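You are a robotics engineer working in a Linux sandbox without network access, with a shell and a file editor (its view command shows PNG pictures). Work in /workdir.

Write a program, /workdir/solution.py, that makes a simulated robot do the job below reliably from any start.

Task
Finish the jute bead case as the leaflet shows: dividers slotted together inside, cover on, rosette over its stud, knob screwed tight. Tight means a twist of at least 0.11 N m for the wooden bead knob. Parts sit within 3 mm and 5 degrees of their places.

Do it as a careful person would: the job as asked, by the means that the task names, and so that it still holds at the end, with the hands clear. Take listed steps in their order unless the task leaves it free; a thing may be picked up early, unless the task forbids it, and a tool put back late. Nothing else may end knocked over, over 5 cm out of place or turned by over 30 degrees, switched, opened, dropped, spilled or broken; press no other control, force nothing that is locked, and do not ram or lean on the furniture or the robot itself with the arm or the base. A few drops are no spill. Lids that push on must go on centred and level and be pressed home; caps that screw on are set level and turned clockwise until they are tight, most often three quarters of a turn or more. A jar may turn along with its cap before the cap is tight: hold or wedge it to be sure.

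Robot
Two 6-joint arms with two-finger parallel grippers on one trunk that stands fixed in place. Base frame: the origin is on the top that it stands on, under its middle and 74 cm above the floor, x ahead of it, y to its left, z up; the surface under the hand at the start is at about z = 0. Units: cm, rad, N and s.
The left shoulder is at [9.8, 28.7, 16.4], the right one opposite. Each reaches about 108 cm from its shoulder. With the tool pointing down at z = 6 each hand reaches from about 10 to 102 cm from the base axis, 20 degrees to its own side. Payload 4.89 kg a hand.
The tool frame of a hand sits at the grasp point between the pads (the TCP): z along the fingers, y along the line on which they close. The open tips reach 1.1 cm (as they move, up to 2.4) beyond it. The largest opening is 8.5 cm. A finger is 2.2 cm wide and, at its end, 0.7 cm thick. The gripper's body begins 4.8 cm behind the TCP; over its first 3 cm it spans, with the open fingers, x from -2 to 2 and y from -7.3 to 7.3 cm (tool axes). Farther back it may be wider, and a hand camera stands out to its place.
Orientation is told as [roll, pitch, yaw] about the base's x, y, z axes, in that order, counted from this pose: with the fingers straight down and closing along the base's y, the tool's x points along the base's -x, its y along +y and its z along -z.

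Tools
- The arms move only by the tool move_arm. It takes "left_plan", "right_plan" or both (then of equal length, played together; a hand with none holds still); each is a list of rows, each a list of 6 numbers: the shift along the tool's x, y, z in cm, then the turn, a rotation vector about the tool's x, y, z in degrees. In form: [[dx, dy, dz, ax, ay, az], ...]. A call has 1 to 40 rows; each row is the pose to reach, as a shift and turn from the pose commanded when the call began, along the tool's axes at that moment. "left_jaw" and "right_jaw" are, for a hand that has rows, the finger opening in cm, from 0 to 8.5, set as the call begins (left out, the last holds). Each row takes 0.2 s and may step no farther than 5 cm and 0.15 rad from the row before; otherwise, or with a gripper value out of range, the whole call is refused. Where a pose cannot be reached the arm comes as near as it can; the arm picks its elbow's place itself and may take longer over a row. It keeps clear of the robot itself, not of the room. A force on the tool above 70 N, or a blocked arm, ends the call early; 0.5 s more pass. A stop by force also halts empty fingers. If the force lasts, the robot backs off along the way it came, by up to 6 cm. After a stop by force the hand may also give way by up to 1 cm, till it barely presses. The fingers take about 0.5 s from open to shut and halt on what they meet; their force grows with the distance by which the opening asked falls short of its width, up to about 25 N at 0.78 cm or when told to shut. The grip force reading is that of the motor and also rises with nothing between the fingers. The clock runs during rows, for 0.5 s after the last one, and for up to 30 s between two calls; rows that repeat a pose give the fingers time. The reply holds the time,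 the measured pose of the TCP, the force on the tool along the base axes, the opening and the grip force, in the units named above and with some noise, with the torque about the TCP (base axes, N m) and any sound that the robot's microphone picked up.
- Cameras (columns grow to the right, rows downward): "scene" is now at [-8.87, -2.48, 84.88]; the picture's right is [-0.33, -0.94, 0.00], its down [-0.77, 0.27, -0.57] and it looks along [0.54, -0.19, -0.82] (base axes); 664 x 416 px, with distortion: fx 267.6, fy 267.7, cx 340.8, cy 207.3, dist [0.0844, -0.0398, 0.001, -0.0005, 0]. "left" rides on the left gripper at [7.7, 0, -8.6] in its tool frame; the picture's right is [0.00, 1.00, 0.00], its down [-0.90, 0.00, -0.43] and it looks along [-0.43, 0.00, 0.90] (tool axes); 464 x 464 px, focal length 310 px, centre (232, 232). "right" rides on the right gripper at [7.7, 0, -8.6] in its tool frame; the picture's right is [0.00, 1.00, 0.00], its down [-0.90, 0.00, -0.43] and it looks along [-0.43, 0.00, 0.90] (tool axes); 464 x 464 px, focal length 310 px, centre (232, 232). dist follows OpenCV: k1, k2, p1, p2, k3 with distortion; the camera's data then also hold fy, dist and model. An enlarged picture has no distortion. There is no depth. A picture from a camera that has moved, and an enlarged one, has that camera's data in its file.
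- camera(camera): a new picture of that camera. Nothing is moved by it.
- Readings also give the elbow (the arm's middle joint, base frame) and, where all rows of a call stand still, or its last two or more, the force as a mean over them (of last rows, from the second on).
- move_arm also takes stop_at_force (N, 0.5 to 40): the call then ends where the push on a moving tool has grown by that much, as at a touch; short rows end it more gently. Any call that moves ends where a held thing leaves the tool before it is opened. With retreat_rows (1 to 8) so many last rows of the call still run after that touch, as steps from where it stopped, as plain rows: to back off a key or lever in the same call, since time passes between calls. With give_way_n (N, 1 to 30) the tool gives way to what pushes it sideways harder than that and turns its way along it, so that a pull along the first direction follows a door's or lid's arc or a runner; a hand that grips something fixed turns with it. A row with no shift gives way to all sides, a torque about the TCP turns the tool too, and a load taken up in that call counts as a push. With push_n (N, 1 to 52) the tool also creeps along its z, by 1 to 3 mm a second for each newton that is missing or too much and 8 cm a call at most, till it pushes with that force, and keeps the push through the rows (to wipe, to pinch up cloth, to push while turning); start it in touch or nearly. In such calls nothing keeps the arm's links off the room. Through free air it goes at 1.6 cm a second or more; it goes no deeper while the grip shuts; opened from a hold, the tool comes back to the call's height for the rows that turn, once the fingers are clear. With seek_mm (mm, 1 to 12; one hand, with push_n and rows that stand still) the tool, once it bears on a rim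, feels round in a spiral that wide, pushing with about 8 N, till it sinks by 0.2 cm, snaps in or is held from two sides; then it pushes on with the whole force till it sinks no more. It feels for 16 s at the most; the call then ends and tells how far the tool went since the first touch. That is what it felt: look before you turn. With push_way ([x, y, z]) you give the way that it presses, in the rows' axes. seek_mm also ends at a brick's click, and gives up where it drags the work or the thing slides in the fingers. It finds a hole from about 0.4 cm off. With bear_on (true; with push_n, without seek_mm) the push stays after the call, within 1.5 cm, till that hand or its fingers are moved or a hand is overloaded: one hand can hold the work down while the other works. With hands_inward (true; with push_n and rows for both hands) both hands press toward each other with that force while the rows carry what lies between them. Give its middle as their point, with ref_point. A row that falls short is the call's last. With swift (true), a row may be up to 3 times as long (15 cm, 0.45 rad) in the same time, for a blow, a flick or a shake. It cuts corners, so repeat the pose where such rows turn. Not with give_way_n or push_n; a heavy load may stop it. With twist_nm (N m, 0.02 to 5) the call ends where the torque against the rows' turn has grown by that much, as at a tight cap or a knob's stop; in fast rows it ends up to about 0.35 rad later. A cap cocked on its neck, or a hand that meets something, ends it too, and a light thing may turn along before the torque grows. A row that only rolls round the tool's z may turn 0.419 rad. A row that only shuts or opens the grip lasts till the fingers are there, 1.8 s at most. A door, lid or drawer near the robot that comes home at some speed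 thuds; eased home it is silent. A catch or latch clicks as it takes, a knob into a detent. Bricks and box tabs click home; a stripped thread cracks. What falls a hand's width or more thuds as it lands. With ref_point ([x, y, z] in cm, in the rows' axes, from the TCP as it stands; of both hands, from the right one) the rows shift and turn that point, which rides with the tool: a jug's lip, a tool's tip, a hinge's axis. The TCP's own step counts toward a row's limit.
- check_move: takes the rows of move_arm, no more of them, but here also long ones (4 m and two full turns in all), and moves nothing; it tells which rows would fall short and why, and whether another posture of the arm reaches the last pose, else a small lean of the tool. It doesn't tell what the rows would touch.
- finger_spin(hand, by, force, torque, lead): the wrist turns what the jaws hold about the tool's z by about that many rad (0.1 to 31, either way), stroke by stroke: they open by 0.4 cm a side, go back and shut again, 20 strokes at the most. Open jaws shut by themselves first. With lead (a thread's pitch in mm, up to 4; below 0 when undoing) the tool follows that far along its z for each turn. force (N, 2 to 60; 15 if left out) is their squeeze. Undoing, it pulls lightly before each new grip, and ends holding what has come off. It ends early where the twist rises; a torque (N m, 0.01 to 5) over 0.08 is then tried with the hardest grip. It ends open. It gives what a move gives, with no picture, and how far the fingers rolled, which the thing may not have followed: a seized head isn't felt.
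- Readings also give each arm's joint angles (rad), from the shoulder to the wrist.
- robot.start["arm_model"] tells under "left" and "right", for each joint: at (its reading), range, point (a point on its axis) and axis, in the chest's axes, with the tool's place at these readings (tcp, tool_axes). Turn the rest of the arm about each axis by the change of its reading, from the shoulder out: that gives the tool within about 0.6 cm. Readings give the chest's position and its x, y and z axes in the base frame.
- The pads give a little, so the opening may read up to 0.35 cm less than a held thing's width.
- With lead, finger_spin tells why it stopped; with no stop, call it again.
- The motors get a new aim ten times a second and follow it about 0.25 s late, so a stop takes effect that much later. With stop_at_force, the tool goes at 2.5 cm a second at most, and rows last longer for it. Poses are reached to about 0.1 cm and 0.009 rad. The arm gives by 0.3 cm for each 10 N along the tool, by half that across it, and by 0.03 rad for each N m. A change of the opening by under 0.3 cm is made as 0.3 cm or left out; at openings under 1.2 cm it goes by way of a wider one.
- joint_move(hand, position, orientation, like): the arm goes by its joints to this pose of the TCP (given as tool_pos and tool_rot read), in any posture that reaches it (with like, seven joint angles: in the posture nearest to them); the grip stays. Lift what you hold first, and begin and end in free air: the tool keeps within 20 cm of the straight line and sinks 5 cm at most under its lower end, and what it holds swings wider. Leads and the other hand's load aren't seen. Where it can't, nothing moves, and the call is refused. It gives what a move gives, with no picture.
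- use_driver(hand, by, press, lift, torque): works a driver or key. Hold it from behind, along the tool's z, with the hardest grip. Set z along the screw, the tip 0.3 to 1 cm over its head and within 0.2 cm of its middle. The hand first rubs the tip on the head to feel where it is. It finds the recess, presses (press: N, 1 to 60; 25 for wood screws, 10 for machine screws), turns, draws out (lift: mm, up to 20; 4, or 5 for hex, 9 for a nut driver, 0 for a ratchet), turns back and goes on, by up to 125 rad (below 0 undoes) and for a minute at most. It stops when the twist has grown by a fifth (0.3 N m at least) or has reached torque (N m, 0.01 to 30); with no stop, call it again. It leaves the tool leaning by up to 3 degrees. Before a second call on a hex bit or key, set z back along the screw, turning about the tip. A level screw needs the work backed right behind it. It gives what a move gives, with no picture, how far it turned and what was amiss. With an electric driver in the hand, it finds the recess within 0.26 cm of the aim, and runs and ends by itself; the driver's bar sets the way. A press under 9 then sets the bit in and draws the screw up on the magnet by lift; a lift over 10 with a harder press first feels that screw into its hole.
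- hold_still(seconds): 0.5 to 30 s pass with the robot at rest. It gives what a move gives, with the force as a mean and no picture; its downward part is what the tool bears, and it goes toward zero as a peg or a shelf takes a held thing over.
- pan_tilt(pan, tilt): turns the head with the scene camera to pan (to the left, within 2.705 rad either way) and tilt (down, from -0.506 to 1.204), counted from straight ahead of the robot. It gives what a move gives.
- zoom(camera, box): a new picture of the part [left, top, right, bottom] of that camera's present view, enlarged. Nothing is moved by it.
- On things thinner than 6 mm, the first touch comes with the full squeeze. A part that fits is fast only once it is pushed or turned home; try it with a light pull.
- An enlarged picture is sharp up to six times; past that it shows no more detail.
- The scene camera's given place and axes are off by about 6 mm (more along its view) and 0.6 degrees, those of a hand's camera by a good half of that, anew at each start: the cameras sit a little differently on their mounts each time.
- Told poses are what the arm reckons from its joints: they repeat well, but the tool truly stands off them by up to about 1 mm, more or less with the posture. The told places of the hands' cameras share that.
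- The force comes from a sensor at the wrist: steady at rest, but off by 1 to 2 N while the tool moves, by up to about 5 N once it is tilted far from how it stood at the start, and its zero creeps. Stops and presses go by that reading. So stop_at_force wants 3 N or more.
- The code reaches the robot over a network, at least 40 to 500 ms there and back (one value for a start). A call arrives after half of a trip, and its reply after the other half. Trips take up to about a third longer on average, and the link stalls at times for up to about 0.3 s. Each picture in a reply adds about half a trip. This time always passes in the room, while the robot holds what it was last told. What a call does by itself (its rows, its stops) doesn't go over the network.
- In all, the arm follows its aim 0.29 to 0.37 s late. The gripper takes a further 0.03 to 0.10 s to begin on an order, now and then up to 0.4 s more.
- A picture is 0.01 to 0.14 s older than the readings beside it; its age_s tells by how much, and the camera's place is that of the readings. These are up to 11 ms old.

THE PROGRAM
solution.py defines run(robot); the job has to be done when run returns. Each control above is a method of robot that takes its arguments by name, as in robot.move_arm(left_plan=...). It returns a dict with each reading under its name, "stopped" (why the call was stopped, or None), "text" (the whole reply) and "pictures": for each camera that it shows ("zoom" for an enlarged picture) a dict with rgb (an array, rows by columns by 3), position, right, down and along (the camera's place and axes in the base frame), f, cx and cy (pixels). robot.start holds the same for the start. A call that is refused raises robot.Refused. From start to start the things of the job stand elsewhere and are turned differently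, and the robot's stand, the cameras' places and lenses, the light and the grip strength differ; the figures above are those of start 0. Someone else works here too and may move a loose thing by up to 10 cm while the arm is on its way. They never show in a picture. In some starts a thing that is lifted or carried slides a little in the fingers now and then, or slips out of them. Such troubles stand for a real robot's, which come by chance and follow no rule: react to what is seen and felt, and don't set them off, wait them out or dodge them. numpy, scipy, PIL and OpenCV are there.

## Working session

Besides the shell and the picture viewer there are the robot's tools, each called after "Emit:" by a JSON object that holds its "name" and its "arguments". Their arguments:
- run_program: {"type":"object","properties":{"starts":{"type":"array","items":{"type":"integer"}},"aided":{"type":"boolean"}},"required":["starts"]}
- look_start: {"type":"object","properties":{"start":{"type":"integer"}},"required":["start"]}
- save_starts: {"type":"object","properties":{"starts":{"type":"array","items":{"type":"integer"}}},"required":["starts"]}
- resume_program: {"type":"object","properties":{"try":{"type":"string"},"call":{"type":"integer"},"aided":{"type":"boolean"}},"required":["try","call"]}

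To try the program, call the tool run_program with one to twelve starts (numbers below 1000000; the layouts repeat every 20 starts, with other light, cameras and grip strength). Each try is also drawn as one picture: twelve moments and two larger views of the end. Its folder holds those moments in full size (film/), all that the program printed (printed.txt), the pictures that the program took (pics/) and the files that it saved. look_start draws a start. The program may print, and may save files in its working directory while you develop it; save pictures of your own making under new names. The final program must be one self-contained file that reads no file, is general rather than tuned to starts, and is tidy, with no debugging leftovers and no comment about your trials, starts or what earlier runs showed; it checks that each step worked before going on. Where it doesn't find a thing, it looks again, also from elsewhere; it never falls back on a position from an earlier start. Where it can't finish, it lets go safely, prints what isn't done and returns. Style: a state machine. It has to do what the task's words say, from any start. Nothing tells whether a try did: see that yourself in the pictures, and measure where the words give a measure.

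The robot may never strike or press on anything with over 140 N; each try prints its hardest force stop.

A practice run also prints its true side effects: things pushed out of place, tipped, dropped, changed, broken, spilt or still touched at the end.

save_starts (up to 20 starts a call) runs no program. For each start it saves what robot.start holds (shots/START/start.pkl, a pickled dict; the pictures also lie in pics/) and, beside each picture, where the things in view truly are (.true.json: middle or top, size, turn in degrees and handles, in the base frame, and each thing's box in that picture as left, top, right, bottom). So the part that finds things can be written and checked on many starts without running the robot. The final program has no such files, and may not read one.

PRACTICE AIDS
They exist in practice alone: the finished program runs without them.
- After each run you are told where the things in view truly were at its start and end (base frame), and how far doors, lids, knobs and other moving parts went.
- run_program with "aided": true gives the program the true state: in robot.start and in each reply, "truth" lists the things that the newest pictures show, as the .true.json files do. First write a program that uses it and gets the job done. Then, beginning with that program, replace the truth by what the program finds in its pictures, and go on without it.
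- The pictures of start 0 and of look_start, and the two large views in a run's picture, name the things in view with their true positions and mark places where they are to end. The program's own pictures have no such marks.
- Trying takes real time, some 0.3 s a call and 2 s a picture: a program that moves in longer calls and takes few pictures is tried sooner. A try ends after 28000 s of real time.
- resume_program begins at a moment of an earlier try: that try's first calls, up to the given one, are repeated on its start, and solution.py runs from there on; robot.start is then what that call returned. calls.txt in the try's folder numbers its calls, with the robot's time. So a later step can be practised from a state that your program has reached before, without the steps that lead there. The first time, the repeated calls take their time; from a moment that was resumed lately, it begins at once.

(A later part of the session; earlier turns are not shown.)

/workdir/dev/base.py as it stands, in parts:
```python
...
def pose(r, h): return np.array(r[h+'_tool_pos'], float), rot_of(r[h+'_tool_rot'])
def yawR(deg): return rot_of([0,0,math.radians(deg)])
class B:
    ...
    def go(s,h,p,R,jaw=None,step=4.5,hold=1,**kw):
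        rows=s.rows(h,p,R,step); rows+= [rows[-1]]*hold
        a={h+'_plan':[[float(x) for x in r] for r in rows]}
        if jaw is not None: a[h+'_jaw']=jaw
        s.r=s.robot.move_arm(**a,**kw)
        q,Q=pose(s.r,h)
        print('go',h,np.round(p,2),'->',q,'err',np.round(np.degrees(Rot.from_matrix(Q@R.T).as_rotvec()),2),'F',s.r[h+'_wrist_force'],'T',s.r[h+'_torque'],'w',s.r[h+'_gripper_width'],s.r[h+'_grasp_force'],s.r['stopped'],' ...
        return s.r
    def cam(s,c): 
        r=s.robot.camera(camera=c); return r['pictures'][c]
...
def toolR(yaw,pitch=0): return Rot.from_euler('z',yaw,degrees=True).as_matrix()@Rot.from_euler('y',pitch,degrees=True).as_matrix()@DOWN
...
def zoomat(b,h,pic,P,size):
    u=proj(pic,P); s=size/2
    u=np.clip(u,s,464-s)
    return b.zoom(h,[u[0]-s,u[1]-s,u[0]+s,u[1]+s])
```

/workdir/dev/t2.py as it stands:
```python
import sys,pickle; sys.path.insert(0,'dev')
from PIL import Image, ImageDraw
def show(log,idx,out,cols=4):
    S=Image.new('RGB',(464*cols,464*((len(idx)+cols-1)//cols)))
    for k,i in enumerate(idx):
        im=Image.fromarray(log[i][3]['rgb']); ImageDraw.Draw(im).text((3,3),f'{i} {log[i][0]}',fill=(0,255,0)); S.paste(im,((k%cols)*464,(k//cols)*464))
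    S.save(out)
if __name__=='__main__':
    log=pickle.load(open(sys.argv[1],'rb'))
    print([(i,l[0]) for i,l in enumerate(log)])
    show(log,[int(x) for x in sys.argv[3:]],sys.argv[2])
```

```bash
cd /workdir; grep -E "^go|truth" runs/005_start1/printed.txt | sed -e 's/; the commanded.*got//' | cut -c1-200 | sed -n '1,34p;52,90p'; python3 dev/t2.py runs/005_start1/log.pkl pics/a.png 1 2 9 10 19 20 23 24 | cut -c1-10
```

```text
go right [ 40 -30  25] -> [ 39.89 -29.96  24.99] err [ 0.11 -0.11  0.11] F [0.2, 0.3, 0.7] T [-0.04, 0.04, 0.01] w 8.53 0.0 None t 2.5 []
go left [32.5 14.  20. ] -> [32.42 14.1  20.05] err [0.   0.   0.11] F [-0.3, 0.2, 0.4] T [-0.03, -0.04, 0.02] w 2.05 0.1 None t 5.3 []
go left [32.5 14.   9. ] -> [32.52 13.95  8.98] err [0.   0.   0.11] F [0.1, 0.7, 0.1] T [-0.1, 0.02, 0.0] w 2.05 0.2 None t 6.9 []
go left [32.5 14.   9. ] -> [32.52 13.95  8.98] err [ 0.   0.  -0.4] F [0.2, 0.4, 0.2] T [-0.06, 0.02, 0.01] w 2.05 0.1 None t 8.1 []
go left [32.5 14.   9. ] -> [32.51 14.07  8.96] err [-0.11 -0.    0.11] F [0.0, 0.9, 0.4] T [-0.13, 0.0, 0.01] w 2.05 0.0 None t 9.3 []
go left [32.5 14.   9. ] -> [32.55 13.97  9.08] err [0.   0.   0.11] F [0.0, 0.2, -0.1] T [-0.02, 0.0, 0.0] w 2.05 0.1 None t 10.6 []
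go left [32.5 14.   5.5] -> [32.44 14.02  5.49] err [-0.    0.11  0.11] F [0.4, 0.3, -0.1] T [-0.04, 0.06, 0.01] w 2.05 0.0 None t 12.0 []
go left [32.5 14.   5.5] -> [32.51 14.02  5.48] err [0.   0.   0.11] F [0.1, -0.2, 0.3] T [0.02, 0.0, 0.0] w 0.28 19.7 None t 13.6 []
go left [32.5 14.  11.5] -> [32.49 13.93 11.52] err [-0.11  0.   -0.4 ] F [0.1, 0.4, -0.3] T [-0.05, 0.01, -0.01] w 0.28 19.2 None t 15.4 []
   truth [('long card', [32.5, 13.9, 8.8], 0.0, 0), ('long card', [32.5, 19.5, 2.8], 0.0, 0), ('short car', [32.5, 25.0, 2.8], 0.0, 0), ('short car', [32.5, 30.5, 2.8], 0.0, 0), ('short car', [32.5, 3
go left [34.2  0.5 11.5] -> [34.23  0.57 11.44] err [ 0.11 -0.11  0.13] F [0.1, 0.7, 0.2] T [-0.09, 0.02, 0.0] w 0.28 19.1 None t 19.0 []
go left [34.2  0.5 11. ] -> [34.2   0.47 11.01] err [ 0.11 -0.11  0.13] F [0.0, 0.7, -0.1] T [-0.1, 0.01, 0.02] w 0.28 18.8 None t 20.2 []
   truth [('long card', [34.2, 0.5, 8.3], 90.0, 0), ('long card', [32.5, 19.5, 2.8], 0.0, 0), ('short car', [32.5, 25.0, 2.8], 0.0, 0), ('short car', [32.5, 30.5, 2.8], 0.0, 0), ('short car', [32.5, 3
go left [34.2  0.5  5.6] -> [34.21  0.49  5.98] err [ 0.11 -0.11  0.13] F [-0.1, 0.7, 1.1] T [-0.07, -0.05, 0.01] w 0.28 20.1 stopped in row 15 (left hand): the force on the tool changed by as much as
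   truth [('long card', [34.2, 0.5, 3.3], 90.0, 0), ('long card', [32.5, 19.5, 2.8], 0.0, 0), ('short car', [32.5, 25.0, 2.8], 0.0, 0), ('short car', [32.5, 30.5, 2.8], 0.0, 0), ('short car', [32.5, 3
go left [34.21  0.49  5.98] -> [34.2   0.49  5.97] err [0. 0. 0.] F [0.2, 0.8, 0.2] T [-0.09, 0.02, 0.01] w 1.6 0.0 None t 26.0 []
go left [34.2  0.5 12. ] -> [34.15  0.53 12.01] err [ 0.11 -0.11  0.13] F [0.3, 0.5, -0.3] T [-0.06, 0.04, 0.0] w 1.6 0.1 None t 27.4 []
   truth [('long card', [34.2, 0.5, 3.3], 90.0, 0), ('long card', [32.5, 19.5, 2.8], 0.0, 0), ('short car', [32.5, 25.0, 2.8], 0.0, 0), ('short car', [32.5, 30.5, 2.8], 0.0, 0), ('short car', [32.5, 3
go left [32.5 19.5  9. ] -> [32.56 19.48  9.02] err [-0.29  0.17  0.  ] F [0.4, 0.8, -0.2] T [-0.11, 0.04, 0.0] w 2.0 0.0 None t 31.0 []
go left [32.5 19.5  5.5] -> [32.48 19.53  5.43] err [ 0.29 -0.23  0.  ] F [-0.1, 0.4, 0.3] T [-0.04, -0.02, 0.01] w 2.0 0.0 None t 32.4 []
go left [32.5 19.5  5.5] -> [32.55 19.48  5.52] err [-0.17  0.34  0.  ] F [0.2, 0.6, -0.2] T [-0.04, 0.0, 0.01] w 0.28 19.6 None t 34.0 []
go left [32.5 19.5 11.5] -> [32.44 19.5  11.54] err [ 0.   -0.11  0.  ] F [0.4, 0.2, -0.6] T [-0.02, 0.06, -0.01] w 0.28 19.5 None t 35.6 []
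   truth [('long card', [34.2, 0.5, 3.3], 90.0, 0), ('long card', [32.5, 19.5, 8.9], 0.0, 0), ('short car', [32.5, 25.0, 2.8], 0.0, 0), ('short car', [32.5, 30.5, 2.8], 0.0, 0), ('short car', [32.5, 3
go left [30.8  0.5 11.5] -> [30.8   0.5  11.45] err [-0.   -0.11 -0.27] F [0.4, 0.5, -0.2] T [-0.06, 0.06, 0.0] w 0.28 19.5 None t 39.2 []
go left [30.8  0.5 11. ] -> [30.81  0.49 11.05] err [ 0.   -0.11  0.18] F [0.2, 0.6, -0.3] T [-0.06, 0.02, 0.01] w 0.28 19.7 None t 40.4 []
   truth [('long card', [34.2, 0.5, 3.3], 90.0, 0), ('long card', [30.8, 0.5, 8.4], 90.0, 0), ('short car', [32.5, 25.0, 2.8], 0.0, 0), ('short car', [32.5, 30.5, 2.8], 0.0, 0), ('short car', [32.5, 3
go left [30.8  0.5  5.6] -> [30.73  0.57  5.94] err [ 0.   -0.23  0.18] F [0.5, 0.2, 0.5] T [-0.04, 0.0, -0.01] w 0.28 19.3 stopped in row 15 (left hand): the force on the tool changed by as much as w
   truth [('long card', [34.2, 0.6, 3.3], 90.0, 0), ('long card', [30.7, 0.6, 3.3], 90.0, 0), ('short car', [32.5, 25.0, 2.8], 0.0, 0), ('short car', [32.5, 30.5, 2.8], 0.0, 0), ('short car', [32.5, 3
go left [30.73  0.57  5.94] -> [30.73  0.57  5.94] err [-0.    0.11 -0.  ] F [0.6, 0.7, 0.2] T [-0.09, 0.08, 0.0] w 1.6 0.0 None t 46.2 []
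go left [30.8  0.5 12. ] -> [30.8   0.48 12.02] err [ 0.   -0.11  0.18] F [0.0, 0.7, 0.1] T [-0.1, 0.0, 0.0] w 1.6 0.1 None t 47.6 []
   truth [('long card', [34.2, 0.6, 3.3], 90.0, 0), ('long card', [30.7, 0.6, 3.3], 90.0, 0), ('short car', [32.5, 25.0, 2.8], 0.0, 0), ('short car', [32.5, 30.5, 2.8], 0.0, 0), ('short car', [32.5, 3
go left [32.5 25.   9. ] -> [32.51 24.96  8.95] err [ 0.11  0.11 -0.11] F [0.0, 0.5, -0.2] T [-0.08, -0.01, 0.0] w 2.0 0.1 None t 51.3 []
go left [32.5 25.   5.5] -> [32.54 25.04  5.51] err [ 0.    0.11 -0.11] F [0.6, 0.2, 0.0] T [-0.01, 0.09, 0.01] w 2.0 0.0 None t 52.6 []
go left [32.5 25.   5.5] -> [32.54 25.04  5.51] err [ 0.    0.11 -0.11] F [0.4, 0.5, -0.1] T [-0.06, 0.07, 0.01] w 0.28 19.2 None t 54.2 []
   truth [('long card', [34.1, 0.5, 3.3], 90.0, 0), ('long card', [30.7, 0.5, 3.3], 90.0, 0), ('short car', [32.4, -3.3, 3.3], 0.0, 0), ('short car', [32.5, 0.5, 8.0], 0.0, 0), ('short car', [32.5, 36
go left [32.5  0.5  5.6] -> [32.52  0.54  6.31] err [-0.17 -0.11 -0.  ] F [0.9, 0.2, 0.3] T [-0.05, 0.09, 0.01] w 0.28 19.2 stopped in row 14 (left hand): the force on the tool changed by as much as w
   truth [('long card', [34.2, 0.5, 3.3], 90.0, 0), ('long card', [30.8, 0.5, 3.3], 90.0, 0), ('short car', [32.5, -3.3, 3.3], 0.0, 0), ('short car', [32.5, 0.5, 3.3], 0.0, 0), ('short car', [32.5, 36
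go left [32.52  0.54  6.31] -> [32.52  0.53  6.31] err [0.46 0.   0.  ] F [0.5, 0.5, -0.3] T [-0.06, 0.08, 0.01] w 1.6 0.1 None t 84.1 []
go left [32.5  0.5 12. ] -> [32.52  0.56 11.98] err [-0.17  0.4   0.  ] F [0.2, 1.1, -0.4] T [-0.16, 0.02, 0.0] w 1.6 0.1 None t 85.5 []
   truth [('long card', [34.2, 0.5, 3.3], 90.0, 0), ('long card', [30.8, 0.5, 3.3], 90.0, 0), ('short car', [32.5, -3.3, 3.3], 0.0, 0), ('short car', [32.5, 0.5, 3.3], 0.0, 0), ('short car', [32.5, 36
go left [32.5 36.   9. ] -> [32.45 35.97  9.  ] err [-0.06  0.   -0.06] F [0.1, -0.1, -0.3] T [0.02, 0.01, 0.01] w 2.0 0.0 None t 88.3 []
go left [32.5 36.   5.5] -> [32.58 35.96  5.49] err [ 0.    0.   -0.06] F [0.3, 0.6, 0.3] T [-0.07, 0.03, 0.01] w 2.0 0.0 None t 89.7 []
go left [32.5 36.   5.5] -> [32.49 36.07  5.49] err [ 0.    0.   -0.06] F [0.4, 0.5, 0.2] T [-0.06, 0.06, 0.0] w 0.28 19.0 None t 91.3 []
go left [32.5 36.  11.5] -> [32.42 35.96 11.49] err [ 0.    0.   -0.06] F [0.2, 0.7, -0.5] T [-0.1, 0.04, 0.0] w 0.28 19.1 None t 93.1 []
   truth [('long card', [34.2, 0.5, 3.3], 90.0, 0), ('long card', [30.8, 0.5, 3.3], 90.0, 0), ('short car', [32.5, -3.3, 3.3], 0.0, 0), ('short car', [32.5, 0.5, 3.3], 0.0, 0), ('short car', [32.3, 36
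go left [32.5  4.3 11.5] -> [32.68  4.27 11.52] err [ 0.17 -0.11  0.52] F [0.0, 0.3, -0.2] T [-0.03, 0.0, 0.01] w 0.28 19.0 None t 95.9 []
go left [32.5  4.3 11. ] -> [32.5   4.34 10.97] err [ 0.17 -0.11  0.  ] F [0.4, 0.7, -0.1] T [-0.08, 0.05, 0.01] w 0.28 18.7 None t 97.1 []
   truth [('long card', [34.2, 0.5, 3.3], 90.0, 0), ('long card', [30.8, 0.5, 3.3], 90.0, 0), ('short car', [32.5, -3.3, 3.3], 0.0, 0), ('short car', [32.5, 0.5, 3.3], 0.0, 0), ('short car', [32.4, 4.
go left [32.5  4.3  5.6] -> [32.57  4.25  6.  ] err [-0.29 -0.11 -0.  ] F [0.7, 0.9, 0.7] T [-0.15, 0.09, 0.02] w 0.28 19.0 stopped in row 15 (left hand): the force on the tool changed by as much as w
   truth [('long card', [34.2, 0.5, 3.3], 90.0, 0), ('long card', [30.8, 0.5, 3.3], 90.0, 0), ('short car', [32.5, -3.3, 3.3], 0.0, 0), ('short car', [32.5, 0.5, 3.3], 0.0, 0), ('short car', [32.5, 4.
go left [32.57  4.25  6.  ] -> [32.57  4.25  6.  ] err [0. 0. 0.] F [0.2, 1.1, 0.2] T [-0.15, 0.03, 0.02] w 1.6 0.2 None t 102.9 []
go left [32.5  4.3 12. ] -> [32.47  4.3  12.02] err [-0.11  0.23  0.  ] F [0.3, 0.7, -0.5] T [-0.08, 0.04, -0.01] w 1.6 0.1 None t 104.3 []
   truth [('long card', [34.2, 0.5, 3.3], 90.0, 0), ('long card', [30.8, 0.5, 3.3], 90.0, 0), ('short car', [32.5, -3.3, 3.3], 0.0, 0), ('short car', [32.5, 0.5, 3.3], 0.0, 0), ('short car', [32.5, 4.
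go left [35 30 20] -> [34.93 30.01 19.97] err [-0.11 -0.23 -0.  ] F [0.4, 0.3, 0.4] T [-0.03, 0.04, -0.01] w 8.53 0.0 None t 106.9 []
go right [ 32.5 -21.   10. ] -> [ 32.51 -21.04   9.97] err [0.   0.   0.11] F [0.7, 0.5, 0.3] T [-0.06, 0.09, 0.01] w 6.0 0.0 None t 108.9 []
go right [ 32.5 -21.    4.6] -> [ 32.5  -20.97   4.65] err [0.   0.   0.11] F [0.3, 0.7, -0.1] T [-0.09, 0.05, 0.01] w 6.0 0.1 None t 110.5 []
go right [ 32.5 -21.    4.6] -> [ 32.54 -20.97   4.76] err [-0.   -0.11 -0.29] F [-0.2, -0.4, 5.4] T [0.13, 0.07, 0.0] w 3.15 19.1 None t 112.1 []
go right [ 32.5 -21.   11.5] -> [ 32.48 -21.01  11.32] err [-0.   -0.11 -0.29] F [0.0, 0.8, -0.6] T [-0.11, 0.0, -0.01] w 3.0 19.7 None t 114.1 []
   truth [('bead case', [32.5, -21.0, 9.7], -90.0, 0)]
go right [32.5  0.5 11.5] -> [32.35  0.53 11.47] err [0.11 0.34 0.34] F [0.2, 0.6, -0.5] T [-0.09, 0.01, 0.01] w 3.0 19.5 None t 116.4 []
go right [32.5  0.5 10.5] -> [32.56  0.44 10.51] err [ 0.11 -0.11  0.29] F [0.4, 1.4, 0.0] T [-0.21, 0.05, 0.02] w 3.0 19.5 None t 117.6 []
   truth [('bead case', [32.6, 0.4, 8.9], -90.0, 0)]
go left [32.5  17.83 17.82] -> [32.49 17.84 17.86] err [-0.   -0.16  0.05] F [0.2, -1.2, -1.9] T [-0.04, -0.06, -0.01] w 8.53 0.1 None t 121.4 []
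go left [32.5  15.83 13.82] -> [32.51 15.84 13.78] err [-0.01  0.46 -0.04] F [0.2, -1.5, -2.3] T [-0.08, -0.04, 0.0] w 8.53 0.1 None t 122.8 []
go left [35 30 20] -> [35.   29.98 20.07] err [-0.   -0.23 -0.11] F [-0.2, 0.7, -0.4] T [-0.1, -0.04, 0.0] w 8.53 0.0 None t 126.9 []
go right [32.5  0.5  8.4] -> [32.51  0.45  9.29] err [-0.11 -0.23 -0.17] F [0.5, 0.1, 1.5] T [-0.03, 0.05, 0.01] w 3.0 20.1 stopped in row 8 (right hand): the force on the tool changed by as much as w
   truth [('bead case', [32.5, 0.4, 7.7], -90.0, 0)]
go right [32.51  0.45  9.29] -> [32.51  0.45  9.29] err [0. 0. 0.] F [0.3, 0.1, 0.7] T [-0.02, 0.04, 0.02] w 6.0 0.1 None t 131.0 []
go right [32.5  0.5 16. ] -> [32.51  0.55 15.99] err [ 0.    0.29 -0.17] F [0.0, 0.6, 0.3] T [-0.08, -0.01, -0.01] w 6.0 0.0 None t 132.4 []
   truth [('long card', [34.2, 0.5, 3.3], 90.0, 0), ('long card', [30.8, 0.5, 3.3], 90.0, 0), ('short car', [32.5, -3.3, 3.3], 0.0, 0), ('short car', [32.5, 0.5, 3.3], 0.0, 0), ('short car', [32.5, 4.
[(0, 'held
```

View /workdir/pics/a.png

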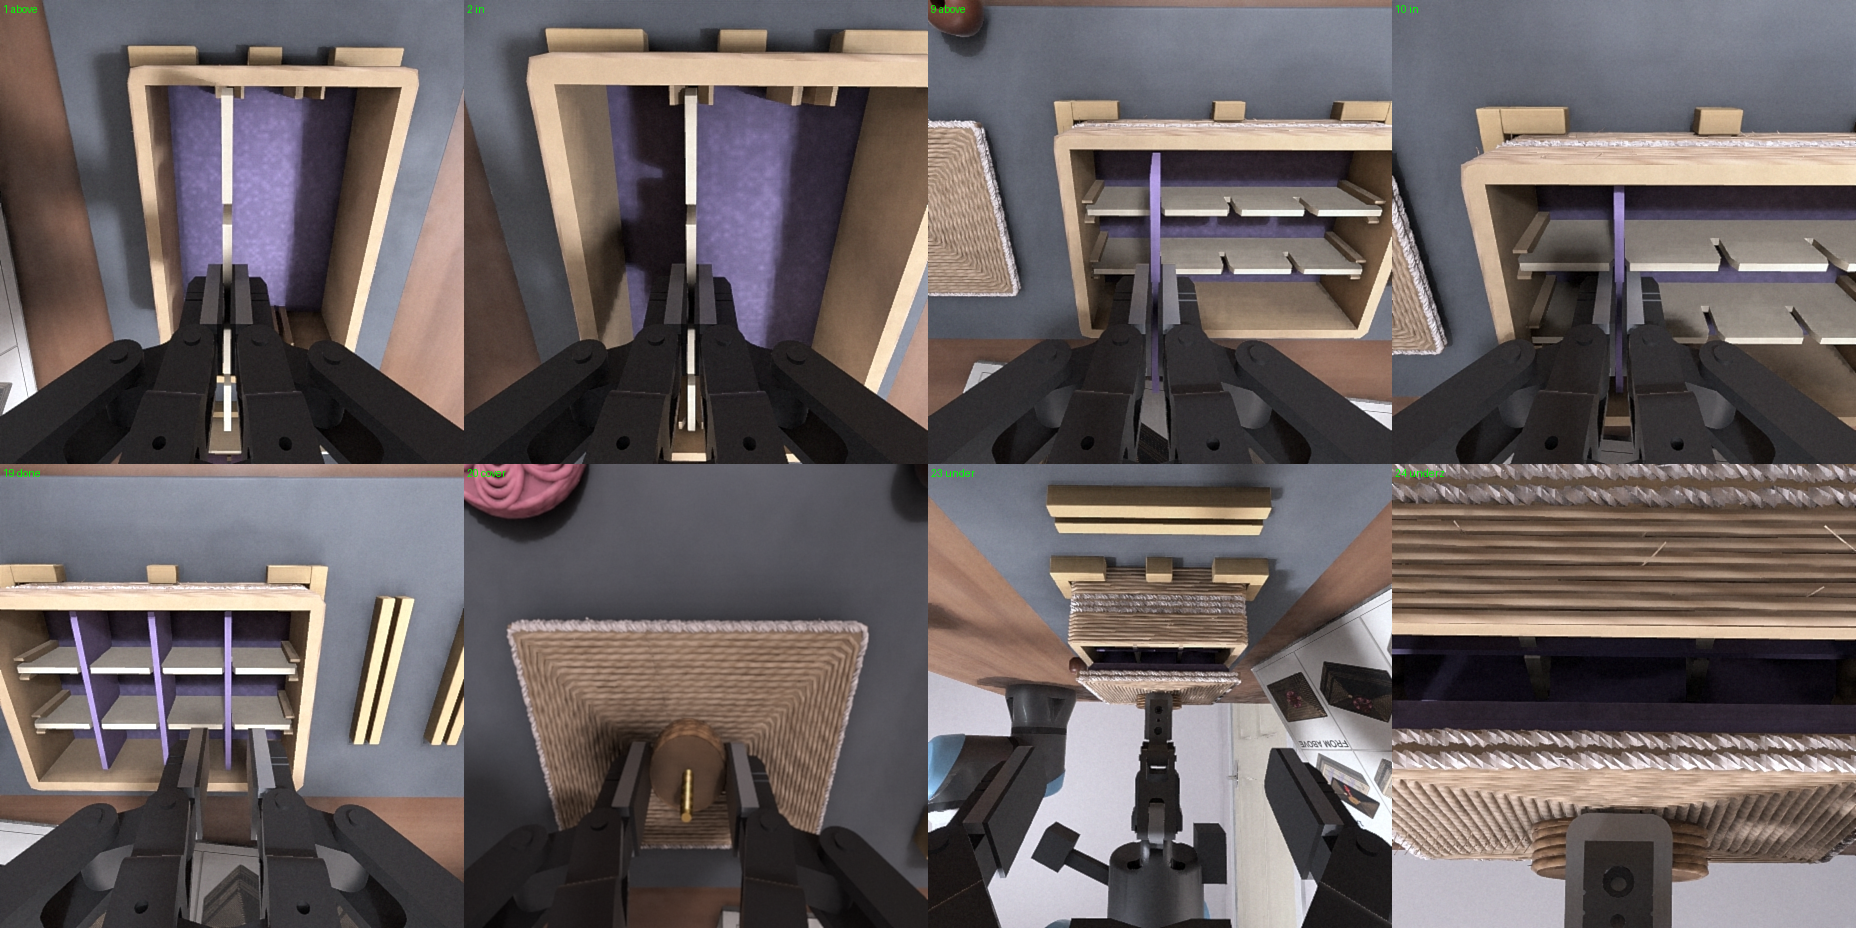

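```bash
cd /workdir; grep -E "^go|truth" runs/005_start1/printed.txt | sed -e 's/; the commanded.*got//' | cut -c1-230 | sed -n '35,51p' | sed -e "s/.*0), ('short car', \[\(.*\)/   short \1/" | cut -c1-150; cat > dev/ex4.py <<'EOF'
def run(robot):
    b=B(robot); log=[]
    def tr(name=None):
        t=b.r.get('truth') or []
        print('   truth',[(x['name'][:9],x['centre'],x['yaw'],x['tilt']) for x in t if name is None or name in x['name']])
    def pic(h,tag,zs=()):
        r=robot.camera(camera=h); b.r['truth']=r.get('truth'); p=r['pictures'][h]; log.append((tag,h,dict(b.r),p))
        for Q,s in zs: log.append((tag+'z',h,dict(b.r),zoomat(b,h,p,Q,s)))
    b.r=robot.hold_still(seconds=0.5)
    h='right'
    for i in range(5):
        for d in (2,-2):
            b.r=robot.move_arm(right_plan=[[d,0,0,0,0,0]]*2); print(b.r['right_tool_pos'],b.r['right_tool_rot'])
    for i in range(6):
        b.r=robot.move_arm(right_plan=[[0.03,0,0,0,0,0]]*2); print('small',b.r['right_tool_pos'],b.r['right_tool_rot'])
    for i in range(3):
        b.r=robot.move_arm(right_plan=[[0,0,0,0,0,0]]*2); print('still',b.r['right_tool_pos'],b.r['right_tool_rot'])
    b.go(h,[32.5,-12,18],yawR(0))
    def chk(h,p,R):
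        p0,R0=pose(b.r,h)
        rows=[]
        for q in (np.array(p)+[0,0,12],p):
            rows.append([float(x) for x in list(R0.T@(np.array(q)-p0))+list(np.degrees(Rot.from_matrix(R0.T@R).as_rotvec()))])
        r=robot.check_move(**{h+'_plan':rows}); return r
    r=chk(h,[21.3,-26.3,2.5],yawR(0)); print(r)
    r=chk(h,[30,-26.3,2.5],yawR(0)); print(r)
    for P in ([21.3,-26.3,2.5],[9.8,-27.1,2.5],[15.3,-34.4,2.5],[22.3,-39,2.5],[19.1,-29.5,2.5]):
        for yaw in (0,90,-90,170):
            print(P,yaw,chk(h,P,yawR(yaw))['text'][:330])
    b.go(h,[40,-50,25],yawR(0))
    b.go('left',[30,5,20],yawR(-60))
    for P in ([21.3,-26.3,2.5],[9.8,-27.1,2.5],[15.3,-34.4,2.5],[22.3,-39,2.5],[19.1,-29.5,2.5]):
        for yaw in (0,-45,-90,-135):
            print('L',P,yaw,chk('left',P,yawR(yaw))['text'][:330])
    pic('scene','s')
EOF
cat dev/base.py dev/ex4.py > solution.py
```

```text
go left [32.5 25.  11.5] -> [32.44 24.91 11.55] err [ 0.    0.   -0.11] F [0.3, 0.5, -0.7] T [-0.06, 0.05, 0.0] w 0.28 19.0 None t 56.0 []
   short 32.5, 36.0, 2.8], 0.0, 0)]
go left [32.5 -3.3 11.5] -> [32.67 -3.27 11.48] err [ 0.   -0.11  0.4 ] F [0.2, 1.1, 0.0] T [-0.16, 0.04, 0.0] w 0.28 19.2 None t 58.6 []
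go left [32.5 -3.3 11. ] -> [32.48 -3.27 11.08] err [-0.   -0.11 -0.11] F [0.2, 1.1, -0.5] T [-0.13, 0.04, 0.0] w 0.28 19.2 None t 59.8 []
   short 32.5, 36.0, 2.8], 0.0, 0)]
go left [32.5 -3.3  5.6] -> [32.47 -3.26  6.01] err [ 0.    0.   -0.11] F [0.5, 0.6, 1.0] T [-0.12, 0.06, 0.01] w 0.28 19.4 stopped in row 15 (left ha
   short 32.5, 36.0, 2.8], 0.0, 0)]
go left [32.47 -3.26  6.01] -> [32.47 -3.26  6.01] err [0. 0. 0.] F [0.1, 0.8, 0.2] T [-0.11, 0.01, 0.02] w 1.6 0.0 None t 65.6 []
go left [32.5 -3.3 12. ] -> [32.49 -3.33 12.05] err [ 0.    0.   -0.11] F [0.3, 0.5, -0.7] T [-0.06, 0.05, -0.01] w 1.6 0.1 None t 67.0 []
   short 32.5, 36.0, 2.8], 0.0, 0)]
go left [32.5 30.5  9. ] -> [32.41 30.5   8.98] err [-0.11  0.   -0.11] F [0.0, 0.6, -0.3] T [-0.08, 0.0, 0.0] w 2.0 0.1 None t 69.9 []
go left [32.5 30.5  5.5] -> [32.49 30.51  5.49] err [ 0.    0.   -0.11] F [0.3, 0.1, 0.5] T [0.0, 0.03, 0.01] w 2.0 0.0 None t 71.2 []
go left [32.5 30.5  5.5] -> [32.48 30.51  5.49] err [ 0.   -0.11  0.4 ] F [-0.1, 0.3, 0.7] T [-0.04, -0.01, 0.01] w 0.28 18.8 None t 72.9 []
go left [32.5 30.5 11.5] -> [32.54 30.51 11.51] err [ 0.    0.29 -0.11] F [0.6, 0.5, -0.8] T [-0.07, 0.08, -0.01] w 0.28 18.8 None t 74.7 []
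   short 32.5, 36.0, 2.8], 0.0, 0)]
go left [32.5  0.5 11.5] -> [32.51  0.46 11.41] err [ 0.23 -0.11  0.  ] F [0.5, 0.7, -0.2] T [-0.08, 0.09, 0.0] w 0.28 18.8 None t 77.3 []
go left [32.5  0.5 11. ] -> [32.5   0.49 11.03] err [-0.17 -0.23 -0.  ] F [-0.4, 1.0, -0.2] T [-0.14, -0.05, 0.02] w 0.28 18.8 None t 78.5 []
```

Emit:
{"name": "resume_program", "arguments": {"try": "005_start1", "call": 90, "aided": true}}

```text
start 1: the program ran to its end; ended at 171 s after 66 calls; force stops 0; side effects: none; picture: runs/006_start1/film.png
truly, at the start (base frame, cm): long card divider middle [32.5, 14.0, 2.8], turned 0.0 degrees; long card divider middle [32.5, 19.5, 2.8], turned 0.0 degrees; short card divider middle [32.5, 25.0, 2.8], turned 0.0 degrees; short card divider middle [32.5, 30.5, 2.8], turned 0.0 degrees; short card divider middle [32.5, 36.0, 2.8], turned 0.0 degrees; bead case cover middle [32.5, -21.0, 3.2], turned -90.0 degrees; pierced rosette middle [21.3, -26.3, 1.3], turned -94.0 degrees; wooden bead knob middle [21.7, -12.9, 1.9], turned 97.0 degrees; bead case leaflet middle [58.9, 0.6, 13.3], turned -98.0 degrees; jute bead case middle [32.5, 0.5, 3.5], turned -90.0 degrees; project board middle [32.5, 0.5, 1.4], turned -90.0 degrees
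truly, at the end (base frame, cm): long card divider middle [30.8, 0.5, 3.3], turned 90.0 degrees; short card divider middle [32.5, -3.3, 3.3], turned 0.0 degrees; short card divider middle [32.5, 0.5, 3.3], turned 0.0 degrees; short card divider middle [32.5, 4.2, 3.3], turned 0.0 degrees; bead case cover middle [32.5, 0.5, 7.7], turned -90.0 degrees; pierced rosette middle [21.3, -26.3, 1.3], turned -94.0 degrees; wooden bead knob middle [21.7, -12.9, 1.9], turned 97.0 degrees; jute bead case middle [32.5, 0.5, 3.5], turned -90.0 degrees; project board middle [32.5, 0.5, 1.4], turned -90.0 degrees; bead case leaflet middle [58.9, 0.6, 13.3], turned -98.0 degrees
 1, 2 (row 1: the arm would meet the other arm; short by 12.4 cm and 0.436 rad; no clear posture reaches the last pose from here)
L [15.3, -34.4, 2.5] 0 left hand would fall short: row 1, 2 (row 1: the arm would meet the other arm; short by 19.3 cm and 0.489 rad; no clear posture reaches the last pose from here)
L [15.3, -34.4, 2.5] -45 left hand would fall short: row 1, 2 (row 1: the arm would meet the other arm; short by 19.3 cm and 0.122 rad; no clear posture reaches the last pose from here)
L [15.3, -34.4, 2.5] -90 left hand would fall short: row 1, 2 (row 1: the arm would meet the other arm; short by 17.5 cm and 0.209 rad; no clear posture reaches the last pose from here)
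L [15.3, -34.4, 2.5] -135 left hand would fall short: row 1, 2 (row 1: the arm would meet the other arm; short by 16.0 cm and 0.489 rad; no clear posture reaches the last pose from here)
L [22.3, -39, 2.5] 0 left hand would fall short: row 1, 2 (row 1: the arm would meet the other arm; short by 16.7 cm and 0.384 rad; no clear posture reaches the last pose from here)
L [22.3, -39, 2.5] -45 left hand would fall short: row 1, 2 (row 1: the arm would meet the other arm; short by 19.1 cm and 0.105 rad; no clear posture reaches the last pose from here)
L [22.3, -39, 2.5] -90 left hand would fall short: row 1, 2 (row 1: the arm would meet the other arm; short by 18.7 cm and 0.209 rad; no clear posture reaches the last pose from here; it does with the tool turned by [0.0, 0.524, 0.0] rad about the base axes)
L [22.3, -39, 2.5] -135 left hand would fall short: row 1, 2 (row 1: the arm would meet the other arm; short by 15.5 cm and 0.454 rad; no clear posture reaches the last pose from here; it does with the tool turned by [0.0, 0.524, 0.0] rad about the base axes)
L [19.1, -29.5, 2.5] 0 left hand would fall short: row 1, 2 (row 1: the arm would meet the other arm; short by 12.6 cm and 0.367 rad; no clear posture reaches the last pose from here)
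L [19.1, -29.5, 2.5] -45 left hand would fall short: row 1, 2 (row 1: the arm would meet the other arm; short by 13.0 cm and 0.105 rad; no clear posture reaches the last pose from here)
L [19.1, -29.5, 2.5] -90 left hand would fall short: row 1, 2 (row 1: the arm would meet the other arm; short by 11.3 cm and 0.157 rad; no clear posture reaches the last pose from here)
L [19.1, -29.5, 2.5] -135 left hand would fall short: row 1, 2 (row 1: the arm would meet the other arm; short by 9.9 cm and 0.367 rad; no clear posture reaches the last pose from here)
```

```bash
cd /workdir; cut -c1-300 runs/006_start1/printed.txt | sed -e 's/right hand would fall short//; s/left hand would fall short//' | head -52
```

```text
[30.5, 0.53, 16.0] [0.0, 0.003, -0.004]
[32.49, 0.56, 15.98] [0.0, 0.005, -0.004]
[30.49, 0.53, 15.96] [0.0, 0.005, -0.004]
[32.52, 0.51, 15.98] [0.0, 0.005, -0.004]
[30.48, 0.52, 16.02] [0.0, 0.003, -0.004]
[32.52, 0.51, 15.99] [0.0, 0.005, -0.004]
[30.49, 0.5, 15.99] [0.0, 0.003, -0.004]
[32.54, 0.52, 15.99] [0.0, 0.005, -0.004]
[30.49, 0.5, 15.99] [0.0, 0.003, -0.004]
[32.48, 0.54, 15.98] [0.0, 0.005, -0.004]
small [32.47, 0.55, 15.99] [0.0, 0.005, -0.004]
small [32.47, 0.55, 15.98] [0.0, 0.005, -0.004]
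small [32.38, 0.52, 16.01] [0.0, 0.005, -0.004]
small [32.38, 0.52, 16.01] [0.0, 0.005, -0.004]
small [32.38, 0.52, 16.01] [0.0, 0.005, -0.004]
small [32.38, 0.52, 16.01] [0.0, 0.005, -0.004]
still [32.38, 0.52, 16.01] [0.0, 0.005, -0.004]
still [32.38, 0.52, 16.01] [0.0, 0.005, -0.004]
still [32.38, 0.52, 16.01] [0.0, 0.005, -0.004]
go right [ 32.5 -12.   18. ] -> [ 32.43 -11.99  17.98] err [ 0.   -0.34  0.34] F [-0.2, 1.1, -0.1] T [-0.16, -0.02, 0.0] w 6.0 0.1 None t 158.1 []
{'stopped': None, 'text': ": row 2 (row 2: the arm would meet the robot's body; short by 7.5 cm and 0.0 rad; no clear posture reaches the last pose from here; it does with the tool turned by [-0.262, 0.0, 0.0] rad about the base axes)", 'right hand would fall short': "row 
{'stopped': None, 'text': 'every row is in reach', 'every row is in reach': '', 'truth': [{'name': 'long card divider', 'centre': [34.2, 0.5, 3.3], 'size': [14.8, 0.3, 3.8], 'yaw': 90.0, 'tilt': 0, 'foot_top_z': [1.4, 5.2]}, {'name': 'long card divider', 'centre': [30.8, 0.5, 3.3], 'size': [14.8, 0.
[21.3, -26.3, 2.5] 0 : row 2 (row 2: the arm would meet the robot's body; short by 7.5 cm and 0.0 rad; no clear posture reaches the last pose from here; it does with the tool turned by [-0.262, 0.0, 0.0] rad about the base axes)
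[21.3, -26.3, 2.5] 90 : row 2 (row 2: the arm would meet the robot's body; short by 3.3 cm and 0.0 rad; no clear posture reaches the last pose from here; it does with the tool turned by [0.0, -0.262, 0.0] rad about the base axes)
[21.3, -26.3, 2.5] -90 : row 2 (row 2: the arm would meet the robot's body; short by 3.3 cm and 0.0 rad; no clear posture reaches the last pose from here; it does with the tool turned by [0.0, 0.262, 0.0] rad about the base axes)
[21.3, -26.3, 2.5] 170 : row 2 (row 2: the arm would meet the robot's body; short by 3.3 cm and 0.0 rad; no clear posture reaches the last pose from here; it does with the tool turned by [-0.052, -0.262, 0.0] rad about the base axes)
[9.8, -27.1, 2.5] 0 : row 1, 2 (row 1: the arm would meet the robot's body; short by 3.9 cm and 0.0 rad; no clear posture reaches the last pose from here; it does with the tool turned by [-0.524, 0.0, 0.0] rad about the base axes)
[9.8, -27.1, 2.5] 90 : row 1, 2 (row 1: the arm would meet the robot's body; short by 4.9 cm and 0.279 rad; no clear posture reaches the last pose from here; it does with the tool turned by [-0.524, 0.0, 0.0] rad about the base axes)
[9.8, -27.1, 2.5] -90 : row 1, 2 (row 1: the arm would meet the robot's body; short by 5.7 cm and 0.314 rad; no clear posture reaches the last pose from here; it does with the tool turned by [-0.192, -0.192, 0.0] rad about the base axes)
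[9.8, -27.1, 2.5] 170 : row 1, 2 (row 1: the arm would meet the robot's body; short by 5.7 cm and 0.611 rad; no clear posture reaches the last pose from here; it does with the tool turned by [-0.209, -0.157, 0.0] rad about the base axes)
[15.3, -34.4, 2.5] 0 : row 1, 2 (row 1: the arm would meet the robot's body; short by 6.7 cm and 0.0 rad; no clear posture reaches the last pose from here)
[15.3, -34.4, 2.5] 90 : row 1, 2 (row 1: the arm would meet the robot's body; short by 8.0 cm and 0.436 rad; no clear posture reaches the last pose from here)
[15.3, -34.4, 2.5] -90 : row 1, 2 (row 1: the arm would meet the robot's body; short by 8.0 cm and 0.436 rad; no clear posture reaches the last pose from here)
[15.3, -34.4, 2.5] 170 : row 1, 2 (row 1: the arm would meet the robot's body; short by 7.6 cm and 0.785 rad; no clear posture reaches the last pose from here)
[22.3, -39, 2.5] 0 : row 1, 2 (row 1: the arm would meet the robot's body; short by 2.6 cm and 0.0 rad; no clear posture reaches the last pose from here; it does with the tool turned by [-0.367, 0.367, 0.0] rad about the base axes)
[22.3, -39, 2.5] 90 : row 1, 2 (row 1: the arm would meet the robot's body; short by 5.6 cm and 0.297 rad; no clear posture reaches the last pose from here; it does with the tool turned by [-0.262, 0.0, 0.0] rad about the base axes)
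[22.3, -39, 2.5] -90 : row 1, 2 (row 1: the arm would meet the robot's body; short by 4.6 cm and 0.244 rad; no clear posture reaches the last pose from here; it does with the tool turned by [-0.262, 0.0, 0.0] rad about the base axes)
[22.3, -39, 2.5] 170 : row 1, 2 (row 1: joint 6 at its end (1 is at the shoulder); short by 3.6 cm and 0.349 rad; no clear posture reaches the last pose from here; it does with the tool turned by [-0.262, 0.052, 0.0] rad about the base axes)
[19.1, -29.5, 2.5] 0 : row 1, 2 (row 1: the arm would meet the robot's body; short by 1.1 cm and 0.0 rad; no clear posture reaches the last pose from here; it does with the tool turned by [-0.524, 0.0, 0.0] rad about the base axes)
[19.1, -29.5, 2.5] 90 : row 1, 2 (row 1: the arm would meet the robot's body; short by 2.1 cm and 0.14 rad; no clear posture reaches the last pose from here; it does with the tool turned by [-0.192, -0.192, 0.0] rad about the base axes)
[19.1, -29.5, 2.5] -90 : row 1, 2 (row 1: the arm would meet the robot's body; short by 2.0 cm and 0.14 rad; no clear posture reaches the last pose from here; it does with the tool turned by [-0.192, -0.192, 0.0] rad about the base axes)
[19.1, -29.5, 2.5] 170 : row 2 (row 2: the arm would meet the robot's body; short by 10.9 cm and 0.0 rad; no clear posture reaches the last pose from here; it does with the tool turned by [-0.209, -0.157, 0.0] rad about the base axes)
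go right [ 40 -50  25] -> [ 39.88 -50.05  25.11] err [-0.11  0.11 -0.06] F [0.4, 1.2, -0.7] T [-0.17, 0.08, 0.0] w 6.0 0.2 None t 164.3 []
go left [30  5 20] -> [30.    5.   19.91] err [-0.04  0.18 -0.1 ] F [0.4, 0.7, -0.3] T [-0.09, 0.08, 0.0] w 8.53 0.0 None t 166.9 []
L [21.3, -26.3, 2.5] 0 : row 1, 2 (row 1: the arm would meet the other arm; short by 7.6 cm and 0.244 rad; no clear posture reaches the last pose from here)
L [21.3, -26.3, 2.5] -45 : row 1, 2 (row 1: the arm would meet the other arm; short by 8.7 cm and 0.07 rad; no clear posture reaches the last pose from here)
L [21.3, -26.3, 2.5] -90 : row 1, 2 (row 1: the arm would meet the other arm; short by 7.1 cm and 0.105 rad; no clear posture reaches the last pose from here; it does with the tool turned by [-0.367, 0.367, 0.0] rad about the base axes)
L [21.3, -26.3, 2.5] -135 : row 1, 2 (row 1: the arm would meet the other arm; short by 5.8 cm and 0.227 rad; no clear posture reaches the last pose from here; it does with the tool turned by [-0.367, 0.367, 0.0] rad about the base axes)
L [9.8, -27.1, 2.5] 0 : row 1, 2 (row 1: the arm would meet the other arm; short by 15.4 cm and 0.436 rad; no clear posture reaches the last pose from here)
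L [9.8, -27.1, 2.5] -45 : row 1, 2 (row 1: the arm would meet the other arm; short by 14.4 cm and 0.105 rad; no clear posture reaches the last pose from here)
L [9.8, -27.1, 2.5] -90 : row 1, 2 (row 1: the arm would meet the other arm; short by 12.4 cm and 0.157 rad; no clear posture reaches the last pose from here)
L [9.8, -27.1, 2.5] -135 : row 1, 2 (row 1: the arm would meet the other arm; short by 12.4 cm and 0.436 rad; no clear posture reaches the last pose from here)
```

```bash
cd /workdir; cat > dev/ex5.py <<'EOF'
def run(robot):
    b=B(robot); out={}
    b.r=robot.hold_still(seconds=0.5)
    h='right'
    b.go('left',[40,45,25],yawR(0))
    hub=np.array([36,-22,18.])
    b.go(h,hub,yawR(0))
    def chk(h,p,yaw,pitch):
        p0,R0=pose(b.r,h); R=toolR(yaw,pitch)
        rows=[]
        for q,Q in ((hub,toolR(yaw/2,0)),(hub,toolR(yaw,0)),(hub,R),(np.array(p)-R[:,2]*7+[0,0,2],R),(p,R)):
            rows.append([float(x) for x in list(R0.T@(np.array(q)-p0))+list(np.degrees(Rot.from_matrix(R0.T@Q).as_rotvec()))])
        return robot.check_move(**{h+'_plan':rows})['text']
    for P in ([21.3,-26.3,2.5],[9.8,-27.1,2.3],[15.3,-34.4,2.3],[22.3,-39,2.5],[21,-46,2.3],[12.5,-25.4,2.3]):
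        print(P)
        for pitch in (-50,-35,-20,0,20,35):
            line=''
            for yaw in range(-160,181,20):
                t=chk(h,P,yaw,pitch); out[(tuple(P),pitch,yaw)]=t
                line+='O' if 'every row' in t else ('j' if 'joint' in t.split(';')[0] else '.')
            print('%4d'%pitch,line)
    pickle.dump(out,open('reach.pkl','wb'))
EOF
cat dev/base.py dev/ex5.py > solution.py
```

```text
(no output)
```

Emit:
{"name": "resume_program", "arguments": {"try": "005_start1", "call": 90}}

```text
start 1: the program ran to its end; ended at 244 s after 651 calls; force stops 0; side effects: none; picture: runs/007_start1/film.png
truly, at the start (base frame, cm): long card divider middle [32.5, 14.0, 2.8], turned 0.0 degrees; long card divider middle [32.5, 19.5, 2.8], turned 0.0 degrees; short card divider middle [32.5, 25.0, 2.8], turned 0.0 degrees; short card divider middle [32.5, 30.5, 2.8], turned 0.0 degrees; short card divider middle [32.5, 36.0, 2.8], turned 0.0 degrees; bead case cover middle [32.5, -21.0, 3.2], turned -90.0 degrees; pierced rosette middle [21.3, -26.3, 1.3], turned -94.0 degrees; wooden bead knob middle [21.7, -12.9, 1.9], turned 97.0 degrees; bead case leaflet middle [58.9, 0.6, 13.3], turned -98.0 degrees; jute bead case middle [32.5, 0.5, 3.5], turned -90.0 degrees; project board middle [32.5, 0.5, 1.4], turned -90.0 degrees
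truly, at the end (base frame, cm): bead case cover middle [32.5, 0.5, 7.7], turned -90.0 degrees; pierced rosette middle [21.3, -26.3, 1.3], turned -94.0 degrees; wooden bead knob middle [21.7, -12.9, 1.9], turned 97.0 degrees; jute bead case middle [32.5, 0.5, 3.5], turned -90.0 degrees; project board middle [32.5, 0.5, 1.4], turned -90.0 degrees; bead case leaflet middle [58.9, 0.6, 13.3], turned -98.0 degrees
go left [40 45 25] -> [39.93 45.02 25.05] err [-0.12 -0.23 -0.23] F [0.1, 0.7, -0.8] T [-0.1, 0.01, 0.02] w 8.53 0.0 None t 135.6 []
go right [ 36. -22.  18.] -> [ 35.96 -22.03  18.04] err [ 0.12 -0.17  0.29] F [0.4, 0.3, -0.2] T [-0.05, 0.07, 0.01] w 6.0 0.0 None t 138.0 []
[21.3, -26.3, 2.5]
 -50 jOOOOOO........OOj
 -35 OOOOOO.........OOO
 -20 OOOOO..........OOO
   0 ..................
  20 ......OOOOOOOO....
  35 ......OOOOOOOOO...
[9.8, -27.1, 2.3]
 -50 jOOOO.O..........j
 -35 jOOOOO............
 -20 j.OO..............
   0 ..................
  20 ............O.....
  35 ..........OOOOO...
[15.3, -34.4, 2.3]
 -50 OO.............jjj
 -35 OO..............jj
 -20 ................jj
   0 .................j
  20 .................j
  35 ..........O.......
[22.3, -39, 2.5]
 -50 OOOO..........jjjj
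 -35 OOO............jjj
 -20 OO.............jjj
   0 ................jj
  20 ........OOO......j
  35 .......OOOOO......
[21, -46, 2.3]
 -50 OOO...........jjjj
 -35 OO............jjjj
 -20 ..............jjjj
   0 ...............jjj
  20 .......O........jj
  35 ......OOOOO.......
[12.5, -25.4, 2.3]
 -50 jOOOO.O..........O
 -35 jOOOOO...........O
 -20 jOOOO.............
   0 j.................
  20 ...........OOO....
  35 .........OOOOOO...
```

```bash
cd /workdir; cat runs/007_start1/printed.txt | cut -c1-100
```

```text
go left [40 45 25] -> [39.93 45.02 25.05] err [-0.12 -0.23 -0.23] F [0.1, 0.7, -0.8] T [-0.1, 0.01, 
go right [ 36. -22.  18.] -> [ 35.96 -22.03  18.04] err [ 0.12 -0.17  0.29] F [0.4, 0.3, -0.2] T [-0
[21.3, -26.3, 2.5]
 -50 jOOOOOO........OOj
 -35 OOOOOO.........OOO
 -20 OOOOO..........OOO
   0 ..................
  20 ......OOOOOOOO....
  35 ......OOOOOOOOO...
[9.8, -27.1, 2.3]
 -50 jOOOO.O..........j
 -35 jOOOOO............
 -20 j.OO..............
   0 ..................
  20 ............O.....
  35 ..........OOOOO...
[15.3, -34.4, 2.3]
 -50 OO.............jjj
 -35 OO..............jj
 -20 ................jj
   0 .................j
  20 .................j
  35 ..........O.......
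[22.3, -39, 2.5]
 -50 OOOO..........jjjj
 -35 OOO............jjj
 -20 OO.............jjj
   0 ................jj
  20 ........OOO......j
  35 .......OOOOO......
[21, -46, 2.3]
 -50 OOO...........jjjj
 -35 OO............jjjj
 -20 ..............jjjj
   0 ...............jjj
  20 .......O........jj
  35 ......OOOOO.......
[12.5, -25.4, 2.3]
 -50 jOOOO.O..........O
 -35 jOOOOO...........O
 -20 jOOOO.............
   0 j.................
  20 ...........OOO....
  35 .........OOOOOO...
```

```bash
cd /workdir; cat > dev/ex6.py <<'EOF'
def run(robot):
    b=B(robot)
    last={}
    def truth(tag,fresh=False):
        if fresh: b.r['truth']=robot.camera(camera='scene')['truth']
        return b.r['truth']
    def short(t): return [(x['name'].split()[0]+x['name'].split()[-1][:3],x['centre'],x['yaw'],x['tilt']) for x in t]
    import io,contextlib
    def go(h,p,R,**kw):
        with contextlib.redirect_stdout(io.StringIO()): b.go(h,p,R,**kw)
        extra=[l for l in b.r['text'].split('\n') if not any(l.startswith(s) for s in ('t:','left_','right_','chest','head','left joints','right joints')) and 'as much as was asked' not in l]
        if extra: print('  EXTRA',b.r['t'],h,np.round(p,1),extra,b.r[h+'_tool_pos'],b.r[h+'_gripper_width'],b.r[h+'_grasp_force'])
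    def near(name,p):
        c=[x for x in b.r['truth'] if name in x['name']]
        return min(c,key=lambda x:np.linalg.norm(np.array(x['centre'])-p)) if c else None
    def inhand(h,name,tag):
        p,R=pose(b.r,h); x=near(name,p)
        if x: print('   ',tag,name,np.round(R.T@(np.array(x['centre'])-p),1),x['yaw'],x['tilt'],x['foot_top_z'],b.r[h+'_gripper_width'])
    t0=truth('',False); print(short(t0))
    go('right',[40,-25,32],yawR(0)); go('left',[36,25,32],yawR(0))
    t=truth('',True)
    case=near('jute',0)['centre']; cx,cy=case[:2]
    jobs=[((cx,cy+13.5),(cx+1.7,cy),90),((cx,cy+19),(cx-1.7,cy),90),((cx,cy+24.5),(cx,cy-3.8),0),((cx,cy+30),(cx,cy),0),((cx,cy+35.5),(cx,cy+3.8),0)]
    h='left'
    for k,(s,d,yaw) in enumerate(jobs):
        go(h,[*s,9],yawR(0),jaw=2.0)
        go(h,[*s,5.5],yawR(0),step=2)
        go(h,[*s,5.5],yawR(0),jaw=0,hold=3)
        go(h,[*s,11.5],yawR(0),step=2)
        inhand(h,'card','lift%d'%k)
        go(h,[*d,11.5],yawR(yaw))
        go(h,[*d,11.0],yawR(yaw))
        truth('',True); inhand(h,'card','above')
        if b.r['left_gripper_width']<0.15: print('LOST',short(b.r['truth'])); b.cam(h); go(h,[*d,12],yawR(yaw),jaw=2); continue
        go(h,[*d,5.6],yawR(yaw),step=0.6,stop_at_force=6)
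        p,R=pose(b.r,h); inhand(h,'card','in %.2f'%p[2])
        go(h,p,R,jaw=1.6,hold=2)
        go(h,[*d,12],yawR(yaw))
    go('left',[35,30,20],yawR(0),jaw=8.5)
    h='right'
    truth('',True); c=near('cover',0); cyaw=(c['yaw']+90+90)%180-90; s=c['centre'][:2]
    go(h,[*s,10],yawR(cyaw),jaw=6)
    truth('',True); c2=near('cover',0)
    if c2['centre']!=c['centre']: print('MOVED',c,c2); c=c2; cyaw=(c['yaw']+90+90)%180-90; s=c['centre'][:2]; go(h,[*s,10],yawR(cyaw),jaw=6)
    go(h,[*s,4.85],yawR(cyaw),step=2)
    go(h,[*s,4.85],yawR(cyaw),jaw=0,hold=3)
    go(h,[*s,11.5],yawR(cyaw),step=2); inhand(h,'cover','lift')
    go(h,[cx,cy,11.5],yawR(0)); go(h,[cx,cy,10.5],yawR(0)); truth('',True); inhand(h,'cover','above')
    go(h,[cx,cy,8.4],yawR(0),step=0.3,stop_at_force=10)
    p,R=pose(b.r,h); inhand(h,'cover','in %.2f'%p[2]); go(h,p,R,jaw=6,hold=2)
    go(h,[cx,cy,20],yawR(0))
    print(short(truth('',True)))
EOF
cat dev/base.py dev/ex6.py > solution.py
```

```text
(no output)
```

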